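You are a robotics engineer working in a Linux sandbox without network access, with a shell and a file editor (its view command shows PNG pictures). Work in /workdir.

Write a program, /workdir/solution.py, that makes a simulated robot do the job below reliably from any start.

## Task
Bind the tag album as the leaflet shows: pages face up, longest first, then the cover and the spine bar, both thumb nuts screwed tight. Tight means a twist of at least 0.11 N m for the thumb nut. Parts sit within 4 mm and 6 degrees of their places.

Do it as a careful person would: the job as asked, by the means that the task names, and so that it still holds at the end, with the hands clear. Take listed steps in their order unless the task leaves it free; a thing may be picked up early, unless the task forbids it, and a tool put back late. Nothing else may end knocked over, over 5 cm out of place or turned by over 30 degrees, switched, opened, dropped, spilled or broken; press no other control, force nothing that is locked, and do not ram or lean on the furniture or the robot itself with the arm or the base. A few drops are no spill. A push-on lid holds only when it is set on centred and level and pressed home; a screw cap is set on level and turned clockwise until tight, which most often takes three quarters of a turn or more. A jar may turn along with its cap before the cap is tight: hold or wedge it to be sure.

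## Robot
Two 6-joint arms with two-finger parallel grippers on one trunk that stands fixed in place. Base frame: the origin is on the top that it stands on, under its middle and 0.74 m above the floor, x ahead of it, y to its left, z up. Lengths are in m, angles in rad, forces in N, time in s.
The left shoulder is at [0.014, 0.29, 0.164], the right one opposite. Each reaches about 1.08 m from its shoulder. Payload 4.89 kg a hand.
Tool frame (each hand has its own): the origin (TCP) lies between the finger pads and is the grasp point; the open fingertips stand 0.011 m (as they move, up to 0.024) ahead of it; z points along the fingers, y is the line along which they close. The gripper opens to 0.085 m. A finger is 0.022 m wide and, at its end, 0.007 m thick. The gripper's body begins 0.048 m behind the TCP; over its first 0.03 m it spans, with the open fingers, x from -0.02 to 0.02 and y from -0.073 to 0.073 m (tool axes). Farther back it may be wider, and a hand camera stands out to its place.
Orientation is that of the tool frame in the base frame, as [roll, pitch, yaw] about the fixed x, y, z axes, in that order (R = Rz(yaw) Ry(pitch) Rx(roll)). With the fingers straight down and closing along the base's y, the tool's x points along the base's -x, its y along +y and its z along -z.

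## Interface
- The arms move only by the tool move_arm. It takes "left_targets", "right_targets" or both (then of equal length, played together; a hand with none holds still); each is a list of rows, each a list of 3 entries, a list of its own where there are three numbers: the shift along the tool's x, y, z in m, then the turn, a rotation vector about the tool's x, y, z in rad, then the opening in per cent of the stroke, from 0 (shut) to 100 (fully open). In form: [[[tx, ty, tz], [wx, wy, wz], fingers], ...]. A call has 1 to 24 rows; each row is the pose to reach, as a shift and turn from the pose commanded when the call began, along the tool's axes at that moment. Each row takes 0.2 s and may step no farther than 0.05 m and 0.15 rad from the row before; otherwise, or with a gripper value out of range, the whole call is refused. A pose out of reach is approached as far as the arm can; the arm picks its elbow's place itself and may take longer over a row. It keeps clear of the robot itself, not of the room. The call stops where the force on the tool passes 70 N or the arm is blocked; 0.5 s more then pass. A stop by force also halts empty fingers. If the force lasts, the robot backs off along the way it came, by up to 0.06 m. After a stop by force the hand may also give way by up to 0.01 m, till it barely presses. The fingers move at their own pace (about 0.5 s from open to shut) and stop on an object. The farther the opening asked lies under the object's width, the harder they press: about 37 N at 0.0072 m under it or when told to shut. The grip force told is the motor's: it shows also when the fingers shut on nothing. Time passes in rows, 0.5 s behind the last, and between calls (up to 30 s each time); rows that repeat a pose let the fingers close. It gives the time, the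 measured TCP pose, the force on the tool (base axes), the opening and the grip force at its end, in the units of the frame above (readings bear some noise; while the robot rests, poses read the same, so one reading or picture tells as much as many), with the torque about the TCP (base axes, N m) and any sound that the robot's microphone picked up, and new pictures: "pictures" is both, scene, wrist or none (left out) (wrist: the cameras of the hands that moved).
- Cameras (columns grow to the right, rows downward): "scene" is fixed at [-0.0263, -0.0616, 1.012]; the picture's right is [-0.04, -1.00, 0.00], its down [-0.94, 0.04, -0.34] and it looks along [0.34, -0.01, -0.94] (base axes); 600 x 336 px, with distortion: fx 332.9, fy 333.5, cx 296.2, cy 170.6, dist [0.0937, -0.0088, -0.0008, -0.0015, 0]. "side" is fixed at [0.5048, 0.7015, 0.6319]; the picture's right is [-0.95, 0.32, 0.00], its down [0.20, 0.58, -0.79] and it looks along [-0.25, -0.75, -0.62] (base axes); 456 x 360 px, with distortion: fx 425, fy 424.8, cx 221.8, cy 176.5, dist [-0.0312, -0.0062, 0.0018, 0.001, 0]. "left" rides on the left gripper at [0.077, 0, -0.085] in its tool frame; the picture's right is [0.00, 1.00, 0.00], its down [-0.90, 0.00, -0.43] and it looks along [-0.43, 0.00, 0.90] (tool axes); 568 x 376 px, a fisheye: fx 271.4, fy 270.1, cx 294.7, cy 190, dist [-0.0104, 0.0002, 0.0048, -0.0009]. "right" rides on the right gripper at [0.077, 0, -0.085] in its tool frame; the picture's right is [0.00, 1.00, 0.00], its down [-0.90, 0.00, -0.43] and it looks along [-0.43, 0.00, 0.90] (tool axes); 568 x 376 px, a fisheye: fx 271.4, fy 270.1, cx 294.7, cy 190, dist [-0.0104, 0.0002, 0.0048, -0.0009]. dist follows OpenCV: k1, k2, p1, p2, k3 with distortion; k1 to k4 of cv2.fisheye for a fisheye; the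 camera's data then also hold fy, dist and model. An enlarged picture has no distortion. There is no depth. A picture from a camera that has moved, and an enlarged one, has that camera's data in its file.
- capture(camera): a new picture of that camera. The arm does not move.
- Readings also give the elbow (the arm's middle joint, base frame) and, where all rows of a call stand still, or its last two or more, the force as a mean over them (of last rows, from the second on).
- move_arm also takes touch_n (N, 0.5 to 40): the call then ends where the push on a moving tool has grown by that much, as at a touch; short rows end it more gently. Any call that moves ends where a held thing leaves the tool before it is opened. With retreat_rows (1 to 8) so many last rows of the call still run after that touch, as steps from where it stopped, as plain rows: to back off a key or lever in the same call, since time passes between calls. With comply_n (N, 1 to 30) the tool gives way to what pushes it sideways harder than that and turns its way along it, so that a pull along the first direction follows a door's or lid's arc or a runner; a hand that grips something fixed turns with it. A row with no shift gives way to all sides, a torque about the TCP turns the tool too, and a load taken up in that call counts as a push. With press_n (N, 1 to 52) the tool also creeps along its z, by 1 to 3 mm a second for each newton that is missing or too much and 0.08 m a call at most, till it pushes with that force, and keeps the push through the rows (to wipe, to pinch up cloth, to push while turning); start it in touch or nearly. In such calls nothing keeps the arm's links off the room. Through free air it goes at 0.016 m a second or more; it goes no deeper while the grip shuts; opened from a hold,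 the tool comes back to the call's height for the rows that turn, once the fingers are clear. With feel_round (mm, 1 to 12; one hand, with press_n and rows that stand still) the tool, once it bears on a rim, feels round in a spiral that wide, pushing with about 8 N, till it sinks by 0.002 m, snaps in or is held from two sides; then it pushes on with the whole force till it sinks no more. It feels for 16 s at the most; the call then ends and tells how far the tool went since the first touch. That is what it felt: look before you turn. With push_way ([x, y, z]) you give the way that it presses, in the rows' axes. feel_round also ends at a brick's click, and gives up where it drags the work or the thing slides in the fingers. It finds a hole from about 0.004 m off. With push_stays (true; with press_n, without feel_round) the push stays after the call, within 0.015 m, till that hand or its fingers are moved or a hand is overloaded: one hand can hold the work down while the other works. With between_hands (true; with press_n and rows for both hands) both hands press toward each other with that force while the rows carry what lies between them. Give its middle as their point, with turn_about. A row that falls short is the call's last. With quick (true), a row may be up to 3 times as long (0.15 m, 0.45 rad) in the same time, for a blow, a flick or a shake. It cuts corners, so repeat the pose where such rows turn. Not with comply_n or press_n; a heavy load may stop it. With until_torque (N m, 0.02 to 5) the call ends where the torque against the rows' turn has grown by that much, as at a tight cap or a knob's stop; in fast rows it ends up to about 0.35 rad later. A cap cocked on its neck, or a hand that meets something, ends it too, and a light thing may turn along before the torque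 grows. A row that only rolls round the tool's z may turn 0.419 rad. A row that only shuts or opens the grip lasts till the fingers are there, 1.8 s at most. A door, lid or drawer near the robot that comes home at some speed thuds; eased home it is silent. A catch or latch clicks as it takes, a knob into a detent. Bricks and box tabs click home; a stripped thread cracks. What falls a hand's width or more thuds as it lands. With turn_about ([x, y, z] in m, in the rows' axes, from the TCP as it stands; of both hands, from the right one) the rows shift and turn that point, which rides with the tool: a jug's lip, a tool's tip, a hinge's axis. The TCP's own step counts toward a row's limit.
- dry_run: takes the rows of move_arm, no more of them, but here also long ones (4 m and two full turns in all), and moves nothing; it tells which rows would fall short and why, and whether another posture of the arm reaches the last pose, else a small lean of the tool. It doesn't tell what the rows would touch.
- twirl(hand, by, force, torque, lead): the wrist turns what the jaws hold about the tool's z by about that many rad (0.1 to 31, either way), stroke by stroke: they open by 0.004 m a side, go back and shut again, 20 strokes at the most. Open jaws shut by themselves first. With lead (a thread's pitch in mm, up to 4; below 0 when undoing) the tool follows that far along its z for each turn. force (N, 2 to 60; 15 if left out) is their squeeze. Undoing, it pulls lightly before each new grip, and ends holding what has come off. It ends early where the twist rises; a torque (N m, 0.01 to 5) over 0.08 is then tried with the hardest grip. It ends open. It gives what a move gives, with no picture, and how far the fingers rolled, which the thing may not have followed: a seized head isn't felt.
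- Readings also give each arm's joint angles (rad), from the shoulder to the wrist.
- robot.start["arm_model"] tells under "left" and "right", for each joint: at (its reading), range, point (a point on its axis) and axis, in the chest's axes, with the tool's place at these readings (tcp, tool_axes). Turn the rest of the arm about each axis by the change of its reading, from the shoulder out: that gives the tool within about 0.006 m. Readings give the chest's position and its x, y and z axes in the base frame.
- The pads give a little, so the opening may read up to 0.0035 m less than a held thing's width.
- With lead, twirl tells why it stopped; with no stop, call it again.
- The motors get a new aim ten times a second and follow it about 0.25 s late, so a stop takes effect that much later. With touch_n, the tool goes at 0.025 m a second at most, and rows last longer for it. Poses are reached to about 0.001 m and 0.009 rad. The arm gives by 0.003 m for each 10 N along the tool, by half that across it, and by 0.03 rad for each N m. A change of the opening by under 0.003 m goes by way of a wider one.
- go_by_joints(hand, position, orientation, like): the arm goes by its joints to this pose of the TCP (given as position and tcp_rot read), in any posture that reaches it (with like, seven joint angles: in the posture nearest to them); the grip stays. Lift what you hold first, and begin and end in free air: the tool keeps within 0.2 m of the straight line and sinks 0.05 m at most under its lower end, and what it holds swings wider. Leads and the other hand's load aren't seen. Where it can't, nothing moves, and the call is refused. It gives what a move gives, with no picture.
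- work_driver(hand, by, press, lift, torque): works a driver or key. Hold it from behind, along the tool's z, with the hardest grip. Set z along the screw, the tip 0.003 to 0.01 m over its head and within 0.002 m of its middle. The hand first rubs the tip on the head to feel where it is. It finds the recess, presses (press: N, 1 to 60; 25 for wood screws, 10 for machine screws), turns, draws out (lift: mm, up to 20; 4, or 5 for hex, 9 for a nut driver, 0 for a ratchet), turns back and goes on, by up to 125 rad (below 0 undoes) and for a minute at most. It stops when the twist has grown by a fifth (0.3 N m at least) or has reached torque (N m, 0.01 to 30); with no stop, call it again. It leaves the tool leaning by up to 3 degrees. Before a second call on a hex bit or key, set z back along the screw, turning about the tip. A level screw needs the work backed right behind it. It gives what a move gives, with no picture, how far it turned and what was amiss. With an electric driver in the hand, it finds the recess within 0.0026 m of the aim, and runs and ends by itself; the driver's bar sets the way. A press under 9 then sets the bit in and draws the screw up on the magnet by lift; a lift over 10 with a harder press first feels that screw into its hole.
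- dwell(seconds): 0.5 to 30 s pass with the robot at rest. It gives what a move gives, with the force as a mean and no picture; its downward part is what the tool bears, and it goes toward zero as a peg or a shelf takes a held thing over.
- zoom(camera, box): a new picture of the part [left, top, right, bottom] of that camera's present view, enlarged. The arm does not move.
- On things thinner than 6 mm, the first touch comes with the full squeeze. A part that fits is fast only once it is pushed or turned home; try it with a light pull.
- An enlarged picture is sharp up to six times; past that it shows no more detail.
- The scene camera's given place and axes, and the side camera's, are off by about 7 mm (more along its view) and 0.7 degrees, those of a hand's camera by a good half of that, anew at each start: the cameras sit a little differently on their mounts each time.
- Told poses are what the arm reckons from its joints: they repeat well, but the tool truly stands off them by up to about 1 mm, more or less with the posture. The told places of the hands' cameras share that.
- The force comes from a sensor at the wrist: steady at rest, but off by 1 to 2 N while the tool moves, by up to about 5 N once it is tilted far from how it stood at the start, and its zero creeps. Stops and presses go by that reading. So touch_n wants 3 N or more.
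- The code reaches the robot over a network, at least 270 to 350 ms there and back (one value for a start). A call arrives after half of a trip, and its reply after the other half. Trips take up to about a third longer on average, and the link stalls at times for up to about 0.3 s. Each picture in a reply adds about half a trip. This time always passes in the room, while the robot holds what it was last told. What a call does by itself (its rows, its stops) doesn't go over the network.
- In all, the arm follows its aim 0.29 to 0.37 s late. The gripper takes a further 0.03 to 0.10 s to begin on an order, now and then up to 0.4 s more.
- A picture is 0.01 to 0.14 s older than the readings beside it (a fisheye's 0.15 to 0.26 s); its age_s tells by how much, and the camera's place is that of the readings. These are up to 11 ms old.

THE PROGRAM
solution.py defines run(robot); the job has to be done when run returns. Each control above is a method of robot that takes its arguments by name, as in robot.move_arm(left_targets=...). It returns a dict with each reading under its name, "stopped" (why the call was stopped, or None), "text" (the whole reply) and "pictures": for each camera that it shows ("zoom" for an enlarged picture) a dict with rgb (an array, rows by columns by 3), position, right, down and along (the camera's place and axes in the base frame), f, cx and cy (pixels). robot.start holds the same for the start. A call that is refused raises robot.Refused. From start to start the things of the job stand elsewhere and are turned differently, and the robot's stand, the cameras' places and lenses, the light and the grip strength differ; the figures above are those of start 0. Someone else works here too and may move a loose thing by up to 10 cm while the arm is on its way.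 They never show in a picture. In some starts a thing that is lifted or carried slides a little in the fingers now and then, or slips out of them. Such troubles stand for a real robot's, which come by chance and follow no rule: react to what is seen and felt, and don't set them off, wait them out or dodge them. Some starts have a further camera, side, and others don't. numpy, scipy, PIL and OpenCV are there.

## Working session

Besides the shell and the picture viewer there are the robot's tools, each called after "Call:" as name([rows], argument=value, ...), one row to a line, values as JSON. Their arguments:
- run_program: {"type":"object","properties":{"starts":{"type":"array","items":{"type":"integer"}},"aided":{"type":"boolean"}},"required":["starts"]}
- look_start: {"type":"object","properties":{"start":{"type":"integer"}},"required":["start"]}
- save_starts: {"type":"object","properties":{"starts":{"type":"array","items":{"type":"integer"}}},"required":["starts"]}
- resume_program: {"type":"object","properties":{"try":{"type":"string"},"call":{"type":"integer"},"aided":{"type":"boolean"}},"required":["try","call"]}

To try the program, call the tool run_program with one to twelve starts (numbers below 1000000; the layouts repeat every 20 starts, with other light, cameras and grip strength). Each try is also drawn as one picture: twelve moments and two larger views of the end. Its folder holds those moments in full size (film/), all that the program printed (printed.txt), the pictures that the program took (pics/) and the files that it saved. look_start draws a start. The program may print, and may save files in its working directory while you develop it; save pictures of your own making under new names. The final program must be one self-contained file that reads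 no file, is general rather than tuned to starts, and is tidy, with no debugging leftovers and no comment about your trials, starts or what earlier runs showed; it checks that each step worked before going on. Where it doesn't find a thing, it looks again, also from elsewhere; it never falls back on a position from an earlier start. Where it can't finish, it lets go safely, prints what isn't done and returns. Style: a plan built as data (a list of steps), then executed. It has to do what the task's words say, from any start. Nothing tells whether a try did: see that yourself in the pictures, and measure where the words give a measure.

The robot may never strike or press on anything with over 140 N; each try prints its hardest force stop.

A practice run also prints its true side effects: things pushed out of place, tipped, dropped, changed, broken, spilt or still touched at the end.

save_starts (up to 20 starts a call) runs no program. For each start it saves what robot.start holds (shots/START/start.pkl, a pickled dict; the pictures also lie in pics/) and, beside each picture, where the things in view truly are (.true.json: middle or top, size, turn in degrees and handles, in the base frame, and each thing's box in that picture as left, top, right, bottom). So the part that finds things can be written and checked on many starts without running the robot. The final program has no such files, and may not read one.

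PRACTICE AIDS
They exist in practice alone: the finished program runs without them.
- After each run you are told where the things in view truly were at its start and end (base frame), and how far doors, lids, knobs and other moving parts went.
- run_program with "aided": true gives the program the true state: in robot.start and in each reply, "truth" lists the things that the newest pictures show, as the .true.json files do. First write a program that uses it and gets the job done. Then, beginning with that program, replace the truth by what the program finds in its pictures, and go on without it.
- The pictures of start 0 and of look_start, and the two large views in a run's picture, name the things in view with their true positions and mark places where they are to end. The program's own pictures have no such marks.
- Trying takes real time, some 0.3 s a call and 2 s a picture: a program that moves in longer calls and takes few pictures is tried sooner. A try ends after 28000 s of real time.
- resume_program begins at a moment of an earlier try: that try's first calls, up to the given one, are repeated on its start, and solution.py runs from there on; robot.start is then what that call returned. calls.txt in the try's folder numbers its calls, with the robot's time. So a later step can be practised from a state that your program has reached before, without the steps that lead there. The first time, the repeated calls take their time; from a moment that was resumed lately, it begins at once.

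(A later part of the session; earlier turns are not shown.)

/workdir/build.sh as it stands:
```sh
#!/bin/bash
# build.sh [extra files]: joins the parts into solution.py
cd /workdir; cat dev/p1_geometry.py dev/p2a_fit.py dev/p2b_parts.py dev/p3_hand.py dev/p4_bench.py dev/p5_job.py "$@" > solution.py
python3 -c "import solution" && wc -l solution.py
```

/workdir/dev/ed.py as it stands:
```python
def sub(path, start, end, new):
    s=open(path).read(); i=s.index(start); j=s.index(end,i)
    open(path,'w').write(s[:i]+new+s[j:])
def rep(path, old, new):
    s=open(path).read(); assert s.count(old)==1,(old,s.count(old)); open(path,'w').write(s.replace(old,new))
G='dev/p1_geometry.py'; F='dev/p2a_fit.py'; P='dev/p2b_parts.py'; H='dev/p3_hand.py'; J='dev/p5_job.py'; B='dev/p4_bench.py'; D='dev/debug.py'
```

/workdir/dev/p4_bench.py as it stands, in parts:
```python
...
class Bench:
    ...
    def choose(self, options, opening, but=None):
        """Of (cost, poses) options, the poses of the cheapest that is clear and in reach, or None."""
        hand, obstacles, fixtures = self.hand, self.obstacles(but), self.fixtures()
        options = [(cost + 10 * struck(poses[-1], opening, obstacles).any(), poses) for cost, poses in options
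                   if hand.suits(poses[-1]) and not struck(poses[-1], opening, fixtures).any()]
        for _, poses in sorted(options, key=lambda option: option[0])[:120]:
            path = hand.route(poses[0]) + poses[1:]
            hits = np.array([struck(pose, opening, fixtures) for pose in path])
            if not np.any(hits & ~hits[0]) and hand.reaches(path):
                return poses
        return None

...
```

View /workdir/runs/032_start6015/film.png

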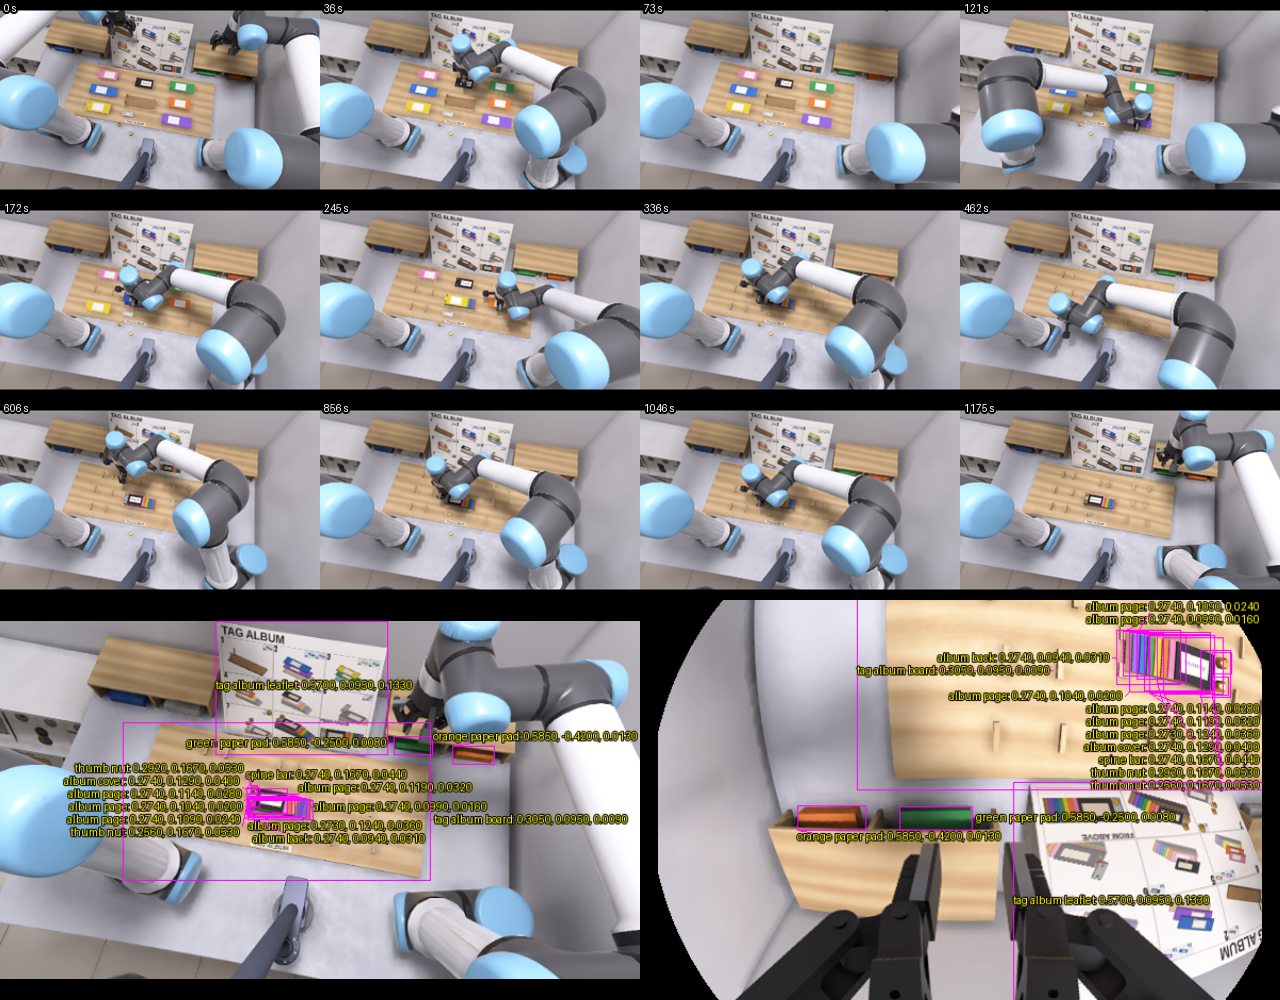

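```bash
cd /workdir && python3 - <<'E'
exec(open('dev/ed.py').read())
rep(B,'key=lambda option: option[0])[:120]:','key=lambda option: option[0]):')
E
cat dev/p1_geometry.py dev/p2a_fit.py
```

```text
"""Binds the tag album: the pages longest first, the cover, the spine bar and two thumb nuts.

Whichever hand is better placed does the work while the other waits high above it. Each hand's
camera is first calibrated on a label. Every part is then measured by fitting a model of its edges
to enlarged pictures: where it lies, again in the fingers, and once more where it has been put.
The steps are listed in PLAN at the end; one that runs into trouble is taken up again from a fresh look.
"""
from dataclasses import dataclass
from functools import cached_property
from itertools import chain, product

import cv2
import numpy as np
from scipy.optimize import least_squares
from scipy.spatial.transform import Rotation

MM = 0.001
UP = np.array([0.0, 0.0, 1.0])


# ---------------------------------------------------------------- geometry

def unit(vector):
    return vector / np.linalg.norm(vector, axis=-1, keepdims=True)


def turn(rotvec):
    return Rotation.from_rotvec(rotvec).as_matrix()


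def rotvec(matrix):
    return Rotation.from_matrix(matrix).as_rotvec()


def swing(start, end):
    """The shortest rotation that takes one unit vector to another."""
    axis = np.cross(start, end)
    size = np.linalg.norm(axis)
    if size < 1e-9:
        return np.eye(3) if start @ end > 0 else turn([np.pi, 0, 0])
    return turn(axis / size * np.arctan2(size, start @ end))


def way(heading):
    return np.array([np.cos(heading), np.sin(heading), 0.0])


def heading_of(vector):
    return float(np.arctan2(vector[1], vector[0]))


def fingers_down(heading, lean=0.0):
    """Tool axes with the fingers down and the camera's side toward the heading, raised by the lean."""
    x = way(heading)
    return np.column_stack([x, np.cross(-UP, x), -UP]) @ turn([0, lean, 0])


@dataclass
class Pose:
    p: np.ndarray
    R: np.ndarray

    def __matmul__(self, other):
        return Pose(self.at(other.p), self.R @ other.R)

    def at(self, points):
        return np.asarray(points, float) @ self.R.T + self.p

    def inverse(self):
        return Pose(-self.R.T @ self.p, self.R.T)

    def shifted(self, shift):
        return Pose(self.p + shift, self.R)

    def at_height(self, z):
        return Pose(np.array([self.p[0], self.p[1], z]), self.R)

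    def backed_off(self, distance):
        return self.shifted(-distance * self.R[:, 2])

    def nudged(self, change):
        """Shifted and turned along its own axes by a six-vector."""
        return self @ Pose(np.asarray(change[:3], float), turn(change[3:]))

    @property
    def tilt(self):
        return float(np.arccos(np.clip(self.R[2, 2], -1, 1)))

    @property
    def heading(self):
        return heading_of(self.R[:, 0])


def level(position, heading):
    return Pose(np.array(position, float), turn(UP * heading))


ORIGIN = level([0, 0, 0], 0)
TURNED_ROUND = level([0, 0, 0], np.pi)


def between(start, end, step):
    """Poses along the straight line from start to end, no more than a row's step apart."""
    span = start.inverse() @ end
    change = np.r_[span.p, rotvec(span.R)]
    count = int(max(np.linalg.norm(change[:3]) / step, np.linalg.norm(change[3:]) / 0.141)) + 1
    return [start.nudged(change * share) for share in np.linspace(0, 1, count + 1)[1:]]


def tip_depth(opening):
    """How far the fingertips stand ahead of the TCP at this opening."""
    return float(np.sqrt(0.0572 ** 2 - (opening / 2 - 0.0053) ** 2) - 0.033)


# ---------------------------------------------------------------- pictures

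def tint(rgb):
    """A colour without its brightness."""
    grey = np.mean(rgb, axis=-1, keepdims=True)
    return (rgb - grey) / (grey + 20)


def convex_patches(channel, levels, least_area):
    """The hulls of all nearly convex patches that stand above any of the levels."""
    for threshold in levels:
        contours, _ = cv2.findContours((channel > threshold).astype(np.uint8), cv2.RETR_CCOMP, cv2.CHAIN_APPROX_SIMPLE)
        for contour in contours:
            area = -cv2.contourArea(contour, oriented=True)
            if area > least_area:
                hull = cv2.convexHull(contour)
                if len(hull) >= 4 and area > 0.7 * cv2.contourArea(hull):
                    yield hull


class View:
    """A hand camera's picture; `error` is how the camera truly sits against its told pose."""

    def __init__(self, picture, error, tool, opening):
        self.data, self.tool, self.opening = picture, tool, opening
        self.rgb = picture["rgb"]
        axes = np.column_stack([picture[key] for key in ("right", "down", "along")])
        self.told = Pose(np.array(picture["position"], float), turn(rotvec(axes)))
        self.camera = self.told @ error
        self.focal = np.array([picture["f"], picture.get("fy", picture["f"])])
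        self.middle = np.array([picture["cx"], picture["cy"]])
        self.blur = max(1.0, self.focal[0] / 900)     # much enlarged pictures bear more smoothing of their grain

    def project(self, points, camera=None):
        local = (camera or self.camera).inverse().at(points)
        flat = local[..., :2]
        if self.data.get("model") == "fisheye":
            radius = np.linalg.norm(flat, axis=-1, keepdims=True) + 1e-12
            angle = np.arctan2(radius, local[..., 2:])
            bend = 1 + sum(k * angle ** (2 * n + 2) for n, k in enumerate(self.data["dist"]))
            flat = flat / radius * angle * bend
        else:
            flat = flat / np.maximum(local[..., 2:], 1e-3)
        return flat * self.focal + self.middle

    def rays(self, pixels):
        """Lines of sight through pixels of an enlarged picture."""
        flat = (pixels - self.middle) / self.focal
        return unit(np.concatenate([flat, np.ones_like(flat[..., :1])], axis=-1)) @ self.camera.R.T

    def on_plane(self, ray, z):
        return self.camera.p + ray * (z - self.camera.p[2]) / ray[2]

    def holds(self, pixels):
        return np.all((pixels >= 2) & (pixels < np.array(self.rgb.shape[1::-1]) - 3), axis=-1)

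    def shows(self, points):
        """Which points lie within the picture and not behind a finger."""
        back = self.tool.inverse()
        eye = back.at(self.camera.p)
        sight = back.at(points) - eye
        enters, leaves = ((eye[0] - x) / np.maximum(-sight[..., 0], 1e-6) for x in (0.012, -0.012))
        past_tips = (tip_depth(self.opening) - eye[2]) / np.maximum(sight[..., 2], 1e-6)
        last = np.minimum(np.minimum(leaves, past_tips), 1)
        hidden = (last > enters) & (np.abs(eye[1] + last * sight[..., 1]) > self.opening / 2 + MM)
        return self.holds(self.project(points)) & ~hidden

    def sample(self, image, points):
        """An image's values where a grid of points shows."""
        return cv2.remap(image, self.project(points).astype(np.float32), None, cv2.INTER_LINEAR)

    @cached_property
    def smooth(self):
        return cv2.GaussianBlur(self.rgb.astype(np.float32), (0, 0), self.blur)

    @cached_property
    def slopes(self):
        """Colour gradients along the columns and the rows, against the brightness around."""
        grey = self.smooth.mean(axis=2, keepdims=True)
        image = (2 * self.smooth - grey) / (cv2.GaussianBlur(grey, (0, 0), 15)[..., None] + 20)
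        return [cv2.Sobel(image, -1, dx, 1 - dx, scale=self.blur / 8) for dx in (1, 0)]

    @cached_property
    def faint(self):
        """The edge strength that hardly stands out from the grain."""
        return 0.015 + 3 * float(np.median(np.linalg.norm(self.slopes[0], axis=-1)))

    @cached_property
    def quads(self):
        """The corners of all four-sided patches of some colour or brightness."""
        logs = np.log(self.smooth + 12)
        red, green, blue = np.moveaxis(logs, -1, 0)
        found = {}
        for channel in (logs.min(axis=2) / 2, logs.max(axis=2) / 1.5, red - green, green - blue, red - blue):
            for signed in (channel, -channel):
                for hull in convex_patches(signed, np.arange(signed.min(), signed.max(), 0.05), 400):
                    quad = cv2.approxPolyN(hull, 4).reshape(-1, 2).astype(np.float32)
                    if cv2.contourArea(hull) > 0.93 * cv2.contourArea(quad) and self.holds(quad).all():
                        found[np.round(np.sort(quad, axis=0) / 3).tobytes()] = quad.astype(float)
        return list(found.values())

    @cached_property
    def brass(self):
        """The golden patches, each as its line of sight and the angles that it spans."""
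        red, green, blue = np.moveaxis(np.log(self.smooth + 6), -1, 0)
        found = {}
        for hull in convex_patches((green - blue) * (red > green), np.arange(0.3, 1.3, 0.07), 12):
            rays = self.rays(hull[:, 0])
            axes = swing(UP, unit(rays.mean(axis=0)))
            local = rays @ axes
            middle, size, _ = cv2.minAreaRect((local[:, :2] / local[:, 2:]).astype(np.float32))
            key = np.round(np.array(cv2.boundingRect(hull)) / 2).tobytes()
            found[key] = (axes @ unit(np.r_[middle, 1]), min(size), max(size))
        return list(found.values())


# ---------------------------------------------------------------- edge models and their fit

def circle(radius, z, y=0.0, sides=24):
    angles = np.arange(sides) * 2 * np.pi / sides
    return np.column_stack([radius * np.cos(angles), y + radius * np.sin(angles), np.full(sides, z)])


def rectangle(low, high, width, z):
    return np.array([[high, -width / 2, z], [high, width / 2, z], [low, width / 2, z], [low, -width / 2, z]])


def segments(starts, spans, one_face, other_face):
    """Edge samples as rows of (point, tangent, normal of one face, normal of the other)."""
    samples = []
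    for start, span, one, other in zip(*np.broadcast_arrays(starts, spans, one_face, other_face)):
        count = int(np.linalg.norm(span) / (1.5 * MM)) + 1
        samples += [[start + span * (k + 0.5) / count, unit(span), one, other] for k in range(count)]
    return np.array(samples)


def drawn(ring, face=UP):
    """A closed line that shows whenever its face does."""
    return segments(ring, np.roll(ring, -1, axis=0) - ring, face, np.zeros(3))


def solid(*rings):
    """The edges of a body given by its sections from the bottom up; clockwise ones make a hole."""
    rings = np.array(rings)
    along, up = np.roll(rings, -1, axis=1) - rings, np.diff(rings, axis=0)
    walls = unit(np.cross(along[:-1], up))
    faces = [-UP, *walls, UP]
    edges = [segments(rings[k], along[k], faces[k], faces[k + 1]) for k in range(len(rings))]
    edges += [segments(rings[k], up[k], walls[k], np.roll(walls[k], 1, axis=0)) for k in range(len(walls))]
    return np.concatenate(edges)


def match_edges(edges, pose, view, reach):
    """Pairs the samples that show with edges about `reach` near in the picture.

    Gives their points, how far off their edges lie (pixels), the normals, weights and the reach in pixels.
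    """
    points = pose.at(edges[:, 0])
    facing = np.einsum("nfk,nk->nf", edges[:, 2:] @ pose.R.T, view.camera.p - points) > 0
    shown = (facing[:, 0] != facing[:, 1]) & view.shows(points)
    if not shown.any():
        return None
    edges, points = edges[shown], points[shown]
    pixels = view.project(points)
    tangents = unit(view.project(points + 0.1 * MM * edges[:, 1] @ pose.R.T) - pixels)
    normals = tangents[:, ::-1] * [1, -1]
    width = np.clip(reach * view.focal[0] / np.mean(view.camera.inverse().at(points)[:, 2]), 1.2, 40)
    offsets = np.arange(-np.ceil(2 * width) - 1, np.ceil(2 * width) + 2)
    probes = (pixels[:, None] + offsets[:, None] * normals[:, None]).astype(np.float32)
    by_x, by_y = (cv2.remap(image, probes, None, cv2.INTER_LINEAR) for image in view.slopes)
    across, along = (np.linalg.norm(by_x * axis[:, :1, None] + by_y * axis[:, 1:, None], axis=-1)
                     for axis in (normals, tangents))
    strength = np.maximum(across - along, 0)
    before, middle, after = strength[:, :-2], strength[:, 1:-1], strength[:, 2:]
    peak = (middle > before) & (middle >= after)
    places = offsets[1:-1] + peak * 0.5 * (after - before) / np.maximum(2 * middle - before - after, 1e-9)
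    worth = peak * middle ** 2 / (middle ** 2 + view.faint ** 2) * np.exp(-0.5 * (places / width) ** 2)
    best = np.arange(len(points)), np.argmax(worth * middle ** 0.25, axis=1)
    return edges[:, 0], places[best], normals, worth[best], width


@dataclass
class Match:
    """A pose with the share of its edges that the pictures bear out, and a score that also counts their number."""
    pose: Pose = None
    support: float = 0.0
    score: float = -np.inf


def judge(edges, views, pose, reach):
    matches = [match_edges(edges, pose, view, reach) for view in views]
    weights = np.concatenate([match[3] for match in matches if match] or [[]])
    if len(weights) < 20:
        return Match()
    return Match(pose, float(weights.mean()), float(np.sum(weights - 0.5)))


def fit(edges, views, guess, reach, slack):
    """Lays the edges on those in the views; `slack` is the guess's doubt along and about its own axes."""
    pose = guess
    for span in np.r_[np.geomspace(reach, 0.3 * MM, 7), 0.3 * MM]:
        off = guess.inverse() @ pose
        rows, values = [np.diag(1 / np.array(slack))], [-np.r_[off.p, rotvec(off.R)] / slack]
        for view in views:
            match = match_edges(edges, pose, view, span)
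            if match:
                points, gaps, normals, weights, width = match
                motions = np.concatenate([np.broadcast_to(np.eye(3), (len(points), 3, 3)),
                                          np.cross(np.eye(3), points[:, None])], axis=1)
                moved = view.project(pose.at(points[:, None] + 1e-5 * motions)) - view.project(pose.at(points))[:, None]
                gain = np.sqrt(weights) / (2 * width)
                rows.append(np.einsum("npk,nk->np", moved / 1e-5, normals) * gain[:, None])
                values.append(gaps * gain)
        pose = pose.nudged(np.linalg.lstsq(np.concatenate(rows), np.concatenate(values), rcond=None)[0])
    return judge(edges, views, pose, 0.3 * MM)


def best_fit(edges, views, guesses, reach, slack, tries=6):
    """Fits the most promising guesses and gives the best outcome."""
    if len(guesses) > tries:
        guesses = sorted(guesses, key=lambda guess: -judge(edges, views, guess, reach / 2).score)[:tries]
    return max([fit(edges, views, guess, reach, slack) for guess in guesses], key=lambda m: m.score, default=Match())
```

```bash
cd /workdir && cat dev/p2b_parts.py
```

```text
# ---------------------------------------------------------------- the parts

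WIDTH, THICKNESS = 0.056, 0.004       # of the pages, the cover and the bar
POSTS = (-0.018, 0.018)               # to either side of the album's middle line
POST_HEIGHT = 0.040
BACK_LENGTH, LIP = 0.170, 0.012       # LIP: from the holes to the spine end
LABELS = {"page": (-0.0821, -0.0219, 0.0402), "cover": (-0.0801, -0.0199, 0.0302)}     # from, to, width
NUT_RADIUS, NUT_HEIGHT = 0.009, 0.014
LOWEST, HIGHEST = -0.02, 0.10         # where a part at rest may seem to be
FREE = (0.02, 0.02, 0.02, 0.3, 0.3, 0.3)
FLAT = (0.02, 0.02, 0.02, 0.002, 0.002, 0.3)
GRIPPED = (0.02, 0.02, 0.02, 0.035, 0.01, 0.007)
ROUND = (0.01, 0.01, 0.01, 0.4, 0.4, 0.001)
TURNED_OVER = Pose(-THICKNESS * UP, turn([np.pi, 0, 0]))


def face_points(low, high, z):
    return np.array([[x, y, z] for x in np.linspace(low, high, int((high - low) / 0.005) + 2)
                     for y in np.linspace(-WIDTH / 2, WIDTH / 2, 13)])


@dataclass(eq=False)
class Plate:
    """A page, the cover or the bar. Its origin is on top between the holes; x points to the spine end."""
    kind: str
    length: float
    lip: float = LIP
    colour: np.ndarray = None
    pose: Pose = None
    home: Pose = None

    def __str__(self):
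        return f"the {self.length / MM:.0f} mm page" if self.kind == "page" else f"the {self.kind}"

    def corners(self, z=0.0):
        return rectangle(self.lip - self.length, self.lip, WIDTH, z)

    @property
    def centre(self):
        return np.array([self.lip - self.length / 2, 0, -THICKNESS / 2])

    @property
    def bulk(self):
        return face_points(self.lip - self.length, self.lip, -THICKNESS / 2)

    @property
    def supports(self):
        """Points on the two ribs that it lies on at first."""
        if self.kind == "bar":
            ribs = [[x, y] for x in (-0.006, 0, 0.006) for y in (-0.012, -0.006, 0.006, 0.012)]
        else:
            ribs = [[self.centre[0] + end * (self.length / 2 - inset), y] for end in (-1, 1)
                    for inset in (0.022, 0.030) for y in np.linspace(-0.02, 0.02, 9)]
        return self.home.at([[x, y, -THICKNESS] for x, y in ribs])

    def covers(self, point):
        x, y, _ = self.pose.inverse().at(point) - self.centre
        return abs(x) < self.length / 2 and abs(y) < WIDTH / 2

    @property
    def edges(self):
        if self.kind not in LABELS:       # the bar's sides mirror what is near: only its top shows plainly
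            return np.concatenate([drawn(self.corners())] + [drawn(circle(0.0033, 0, y)) for y in POSTS])
        body = solid(self.corners(-THICKNESS), self.corners())
        holes = [solid(circle(0.003, -THICKNESS, y)[::-1], circle(0.003, 0, y)[::-1]) for y in POSTS]
        label = drawn(rectangle(*LABELS[self.kind], 0.45 * MM))
        return np.concatenate([body[body[:, 0, 0] > self.lip - self.length + 3 * MM], label, *holes])

    def colour_in(self, view, pose):
        """The tint between the holes and along the margins."""
        points = [[x, y, 0] for x in np.linspace(-0.018, 0.008, 9) for y in (-0.008, 0, 0.008)]
        points += [[x, y, 0] for x in np.linspace(-0.08, -0.02, 9) for y in (-0.024, 0.024)]
        points = pose.at(points)[None]
        tints = tint(view.sample(view.smooth, points))[view.shows(points)]
        return np.median(tints, axis=0) if len(tints) else np.full(3, np.inf)

    def length_in(self, view, pose):
        """How far it is to the first clear edge behind the label, or None if that does not show."""
        lengths = np.arange(0.097, BACK_LENGTH + 0.02, 0.1 * MM)
        z = -THICKNESS if pose.inverse().at(view.camera.p)[0] < self.lip - self.length else 0
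        points = pose.at([[[self.lip - length, y, z] for y in np.linspace(-0.02, 0.02, 11)] for length in lengths])
        strength = np.linalg.norm([np.median(view.sample(slope, points), axis=1) for slope in view.slopes], axis=(0, 2))
        first = int(np.argmax((strength > 2 * view.faint) & (np.gradient(strength) > 0)))
        end = first + int(np.argmax(strength[first:first + 40]))
        return float(lengths[end]) if end and view.shows(points[end]).all() else None


def post_edges(posts, bare):
    """The top stretch of these posts, in the axes of the back: its origin is between their feet."""
    edges = []
    for y in posts:
        tip = circle(1.5 * MM, POST_HEIGHT, y)
        shaft = solid(circle(2.5 * MM, POST_HEIGHT - bare, y), circle(2.5 * MM, POST_HEIGHT - MM, y), tip)
        edges += [shaft[shaft[:, 0, 2] > POST_HEIGHT - bare + 0.1 * MM], drawn(tip)]
    return np.concatenate(edges)


BACK_CORNERS = rectangle(LIP - BACK_LENGTH, LIP, WIDTH, 0.0)
BACK_PARTS = drawn(BACK_CORNERS), post_edges(POSTS, POST_HEIGHT)
BACK_EDGES = np.concatenate(BACK_PARTS)
BAR_HOLES = np.concatenate([drawn(circle(0.00315, 0, y, 32)) for y in POSTS])
NUT_TOP = circle(0.0059, NUT_HEIGHT / 2)
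NUT_RINGS = [circle(NUT_RADIUS, -NUT_HEIGHT / 2), circle(NUT_RADIUS, NUT_HEIGHT / 2 - 0.0025), NUT_TOP]
NUT_EDGES = np.concatenate([solid(*NUT_RINGS), drawn(NUT_TOP), drawn(circle(0.003, -NUT_HEIGHT / 2), -UP)])


@dataclass(eq=False)
class Nut:
    """A thumb nut. Its origin is its middle; z points from its hole to its closed top."""
    pose: Pose
    bulk = np.concatenate(NUT_RINGS)


# ---------------------------------------------------------------- finding the parts

def rectangle_poses(view, corners):
    """The poses, face to the camera, in which a rectangle would look like one of the view's quads."""
    poses = []
    middle = corners.mean(axis=0)
    for quad in view.quads:
        flat = (quad - view.middle) / view.focal
        if cv2.contourArea(flat.astype(np.float32), oriented=True) > 0:
            flat = flat[::-1]
        for first in range(4):
            _, turns, shifts, errors = cv2.solvePnPGeneric(
                corners - middle, np.roll(flat, first, axis=0), np.eye(3), None, flags=cv2.SOLVEPNP_IPPE)
            for spin, shift, error in zip(turns, shifts, errors.ravel()):
                if error * shift[2, 0] < 1.5 * MM:
                    pose = view.camera @ Pose(shift.ravel(), turn(spin.ravel())) @ level(-middle, 0)
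                    if LOWEST < pose.at(middle)[2] < HIGHEST:
                        poses.append(pose)
    return poses


def clusters(items, place, distance):
    """Groups the items whose places lie close together."""
    groups = []
    for item in items:
        for group in groups:
            if np.linalg.norm(place(group[0]) - place(item)) < distance:
                group.append(item)
                break
        else:
            groups.append([item])
    return groups


def merged(points, distance):
    return [np.median(group, axis=0) for group in clusters(points, np.array, distance)]


def labelled_plates(view):
    """The pages and the cover that lie face up and show whole, with their lengths and colours."""
    stubs = {kind: Plate(kind, BACK_LENGTH).edges for kind in LABELS}
    stubs = {kind: edges[edges[:, 0, 0] > -0.085] for kind, edges in stubs.items()}
    guesses = [(kind, pose) for kind, label in LABELS.items()
               for pose in rectangle_poses(view, rectangle(*label, 0)) if pose.tilt < 0.5]
    plates = []
    for group in clusters(guesses, lambda guess: view.project(guess[1].at([-0.051, 0, 0])), 20):
        matches = {kind: best_fit(edges, [view], [pose for own, pose in group if own == kind], 2 * MM, FREE, tries=3)
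                   for kind, edges in stubs.items()}
        kind = max(matches, key=lambda name: matches[name].support)
        pose = matches[kind].pose
        if matches[kind].support > 0.78 and view.shows(pose.at(stubs[kind][:, 0])).all():
            plate = Plate(kind, 0.12, pose=pose)
            plate.colour = plate.colour_in(view, pose)
            plate.length = plate.length_in(view, pose)
            if plate.length:
                plates.append(plate)
    return plates


def distinct_plates(sightings):
    """One plate for all sightings at one place; of two places with one colour and length, the later counts."""
    plates = [Plate(group[-1].kind, float(np.median([plate.length for plate in group])), pose=group[-1].pose,
                    colour=np.median([plate.colour for plate in group], axis=0))
              for group in clusters(sightings, lambda plate: plate.pose.p, 0.03)]
    return [group[-1] for group in clusters(plates, lambda plate: np.r_[plate.colour, 40 * plate.length], 0.3)]


def find_plate(plate, view, guesses=()):
    """The plate's pose in a view, at one of the guesses or else anywhere; None if it does not show."""
    edges = plate.edges

    def plausible(pose):
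        if abs(unit(view.camera.p - pose.at(plate.centre)) @ pose.R[:, 2]) < 0.3:
            return False
        return plate.colour is None or np.linalg.norm(plate.colour_in(view, pose) - plate.colour) < 0.25

    outlines = rectangle_poses(view, plate.corners())
    candidates = outlines + list(guesses)
    if plate.kind in LABELS:
        candidates += [pose @ TURNED_OVER for pose in outlines]
        candidates += rectangle_poses(view, rectangle(*LABELS[plate.kind], 0))
    match = best_fit(edges, [view], list(filter(plausible, candidates)), 2 * MM, FREE, tries=10)
    if not match.pose or view.shows(match.pose.at(edges[:, 0])).mean() < 0.6 or not plausible(match.pose):
        return None
    foreseen = any(np.linalg.norm(guess.p - match.pose.p) < 0.01 for guess in guesses)
    return match.pose if match.support > (0.72 if foreseen or plate.kind in LABELS else 0.8) else None


def find_back(views):
    """The bare back's pose, from a pair of brass patches as far apart as its posts; else None."""
    guesses = []
    for view in views:
        spots = merged([view.on_plane(ray, 0.034) for ray, thin, _ in view.brass if thin < 0.05], 4 * MM)
        poses = [level((one + other) / 2 - UP * POST_HEIGHT / 2, heading_of(np.cross(one - other, UP)))
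                 for one in spots for other in spots if abs(np.linalg.norm(one - other) - np.ptp(POSTS)) < 3 * MM]
        guesses += [pose for pose in poses if view.shows(pose.at(BACK_EDGES[:, 0])).mean() > 0.85]
    poses = [fit(BACK_EDGES, views, guess @ level([0, 0, 0], spin), 3 * MM, FLAT).pose
             for guess in guesses for spin in (-0.04, 0, 0.04)]
    matches = [min((judge(part, views, pose, 0.3 * MM) for part in BACK_PARTS), key=lambda match: match.support)
               for pose in poses if pose]
    match = max(matches, key=lambda match: match.support, default=Match())
    return match.pose if match.support > 0.27 else None


def nut_spots(view, but=()):
    """Where golden patches of a nut's size and shape lie, but for those of the nuts at these points."""
    spots = []
    for ray, thin, long in view.brass:
        distance = 0.019 / np.sqrt(thin * long + 1e-9)
        z = view.camera.p[2] + distance * ray[2]
        known = any(np.linalg.norm(np.cross(point - view.camera.p, ray)) < 0.011 for point in but)
        if long < 1.6 * thin and LOWEST - 0.2 * distance < z < HIGHEST and not known:
            spots.append(view.on_plane(ray, np.clip(z, NUT_HEIGHT / 2, 0.055)))
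    return merged(spots, 0.025)


def fit_nut(views, guesses, reach):
    """The pose of a nut near one of the guesses, or None."""
    match = best_fit(NUT_EDGES, views, guesses, reach, ROUND, tries=len(guesses))
    if match.support < 0.68:
        return None
    red, _, blue = views[-1].sample(views[-1].smooth, match.pose.at(0.85 * Nut.bulk)[None])[0].T
    return match.pose if np.percentile((blue + 6) / (red + 6), 30) < 0.5 else None


def find_nut(view, spot):
    """The pose of a nut that stands, leans, lies or is upside down at this spot, or None."""
    axes = [UP, -UP] + [turn(way(heading) * tilt) @ UP for tilt, count in ((0.6, 6), (np.pi / 2, 12), (2.5, 6))
                        for heading in np.arange(count) * 2 * np.pi / count]
    return fit_nut([view], [Pose(spot, swing(UP, axis)) for axis in axes], 2 * MM)


def camera_error(views, poses, keys):
    """How a camera truly sits, from one still thing's fitted poses in several views; and the misfit."""
    seen = [view.project(pose.at(keys)) for view, pose in zip(views, poses)]

    def misfit(values):
        error, points = ORIGIN.nudged(values[:6]), poses[0].nudged(values[6:]).at(keys)
        gaps = [(view.project(points, view.told @ error) - pixels).ravel() / view.focal[0] * 0.17
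                for view, pixels in zip(views, seen)]
        return np.r_[np.concatenate(gaps) / (0.3 * MM), values[:3] / 0.006, values[3:6] / 0.01]

    result = least_squares(misfit, np.zeros(12), x_scale=MM)
    return ORIGIN.nudged(result.x[:6]), 0.3 * MM * float(np.sqrt(np.mean(result.fun[:-6] ** 2)))
```

```bash
cd /workdir && ./build.sh && awk 'length>120' solution.py | wc -l; python3 -m pyflakes solution.py 2>&1 | head; grep -nE "open\(|pickle|truth|debug|start [0-9]|TODO" solution.py; mkdir -p keep/d7 && cp dev/p*.py keep/d7/ && cp solution.py keep/solution_033.py; md5sum solution.py
```

```text
1660 solution.py
0
python3.13: No module named pyflakes
50f92dcd5a9c62b8eb32a7992d06a5b9  solution.py
```

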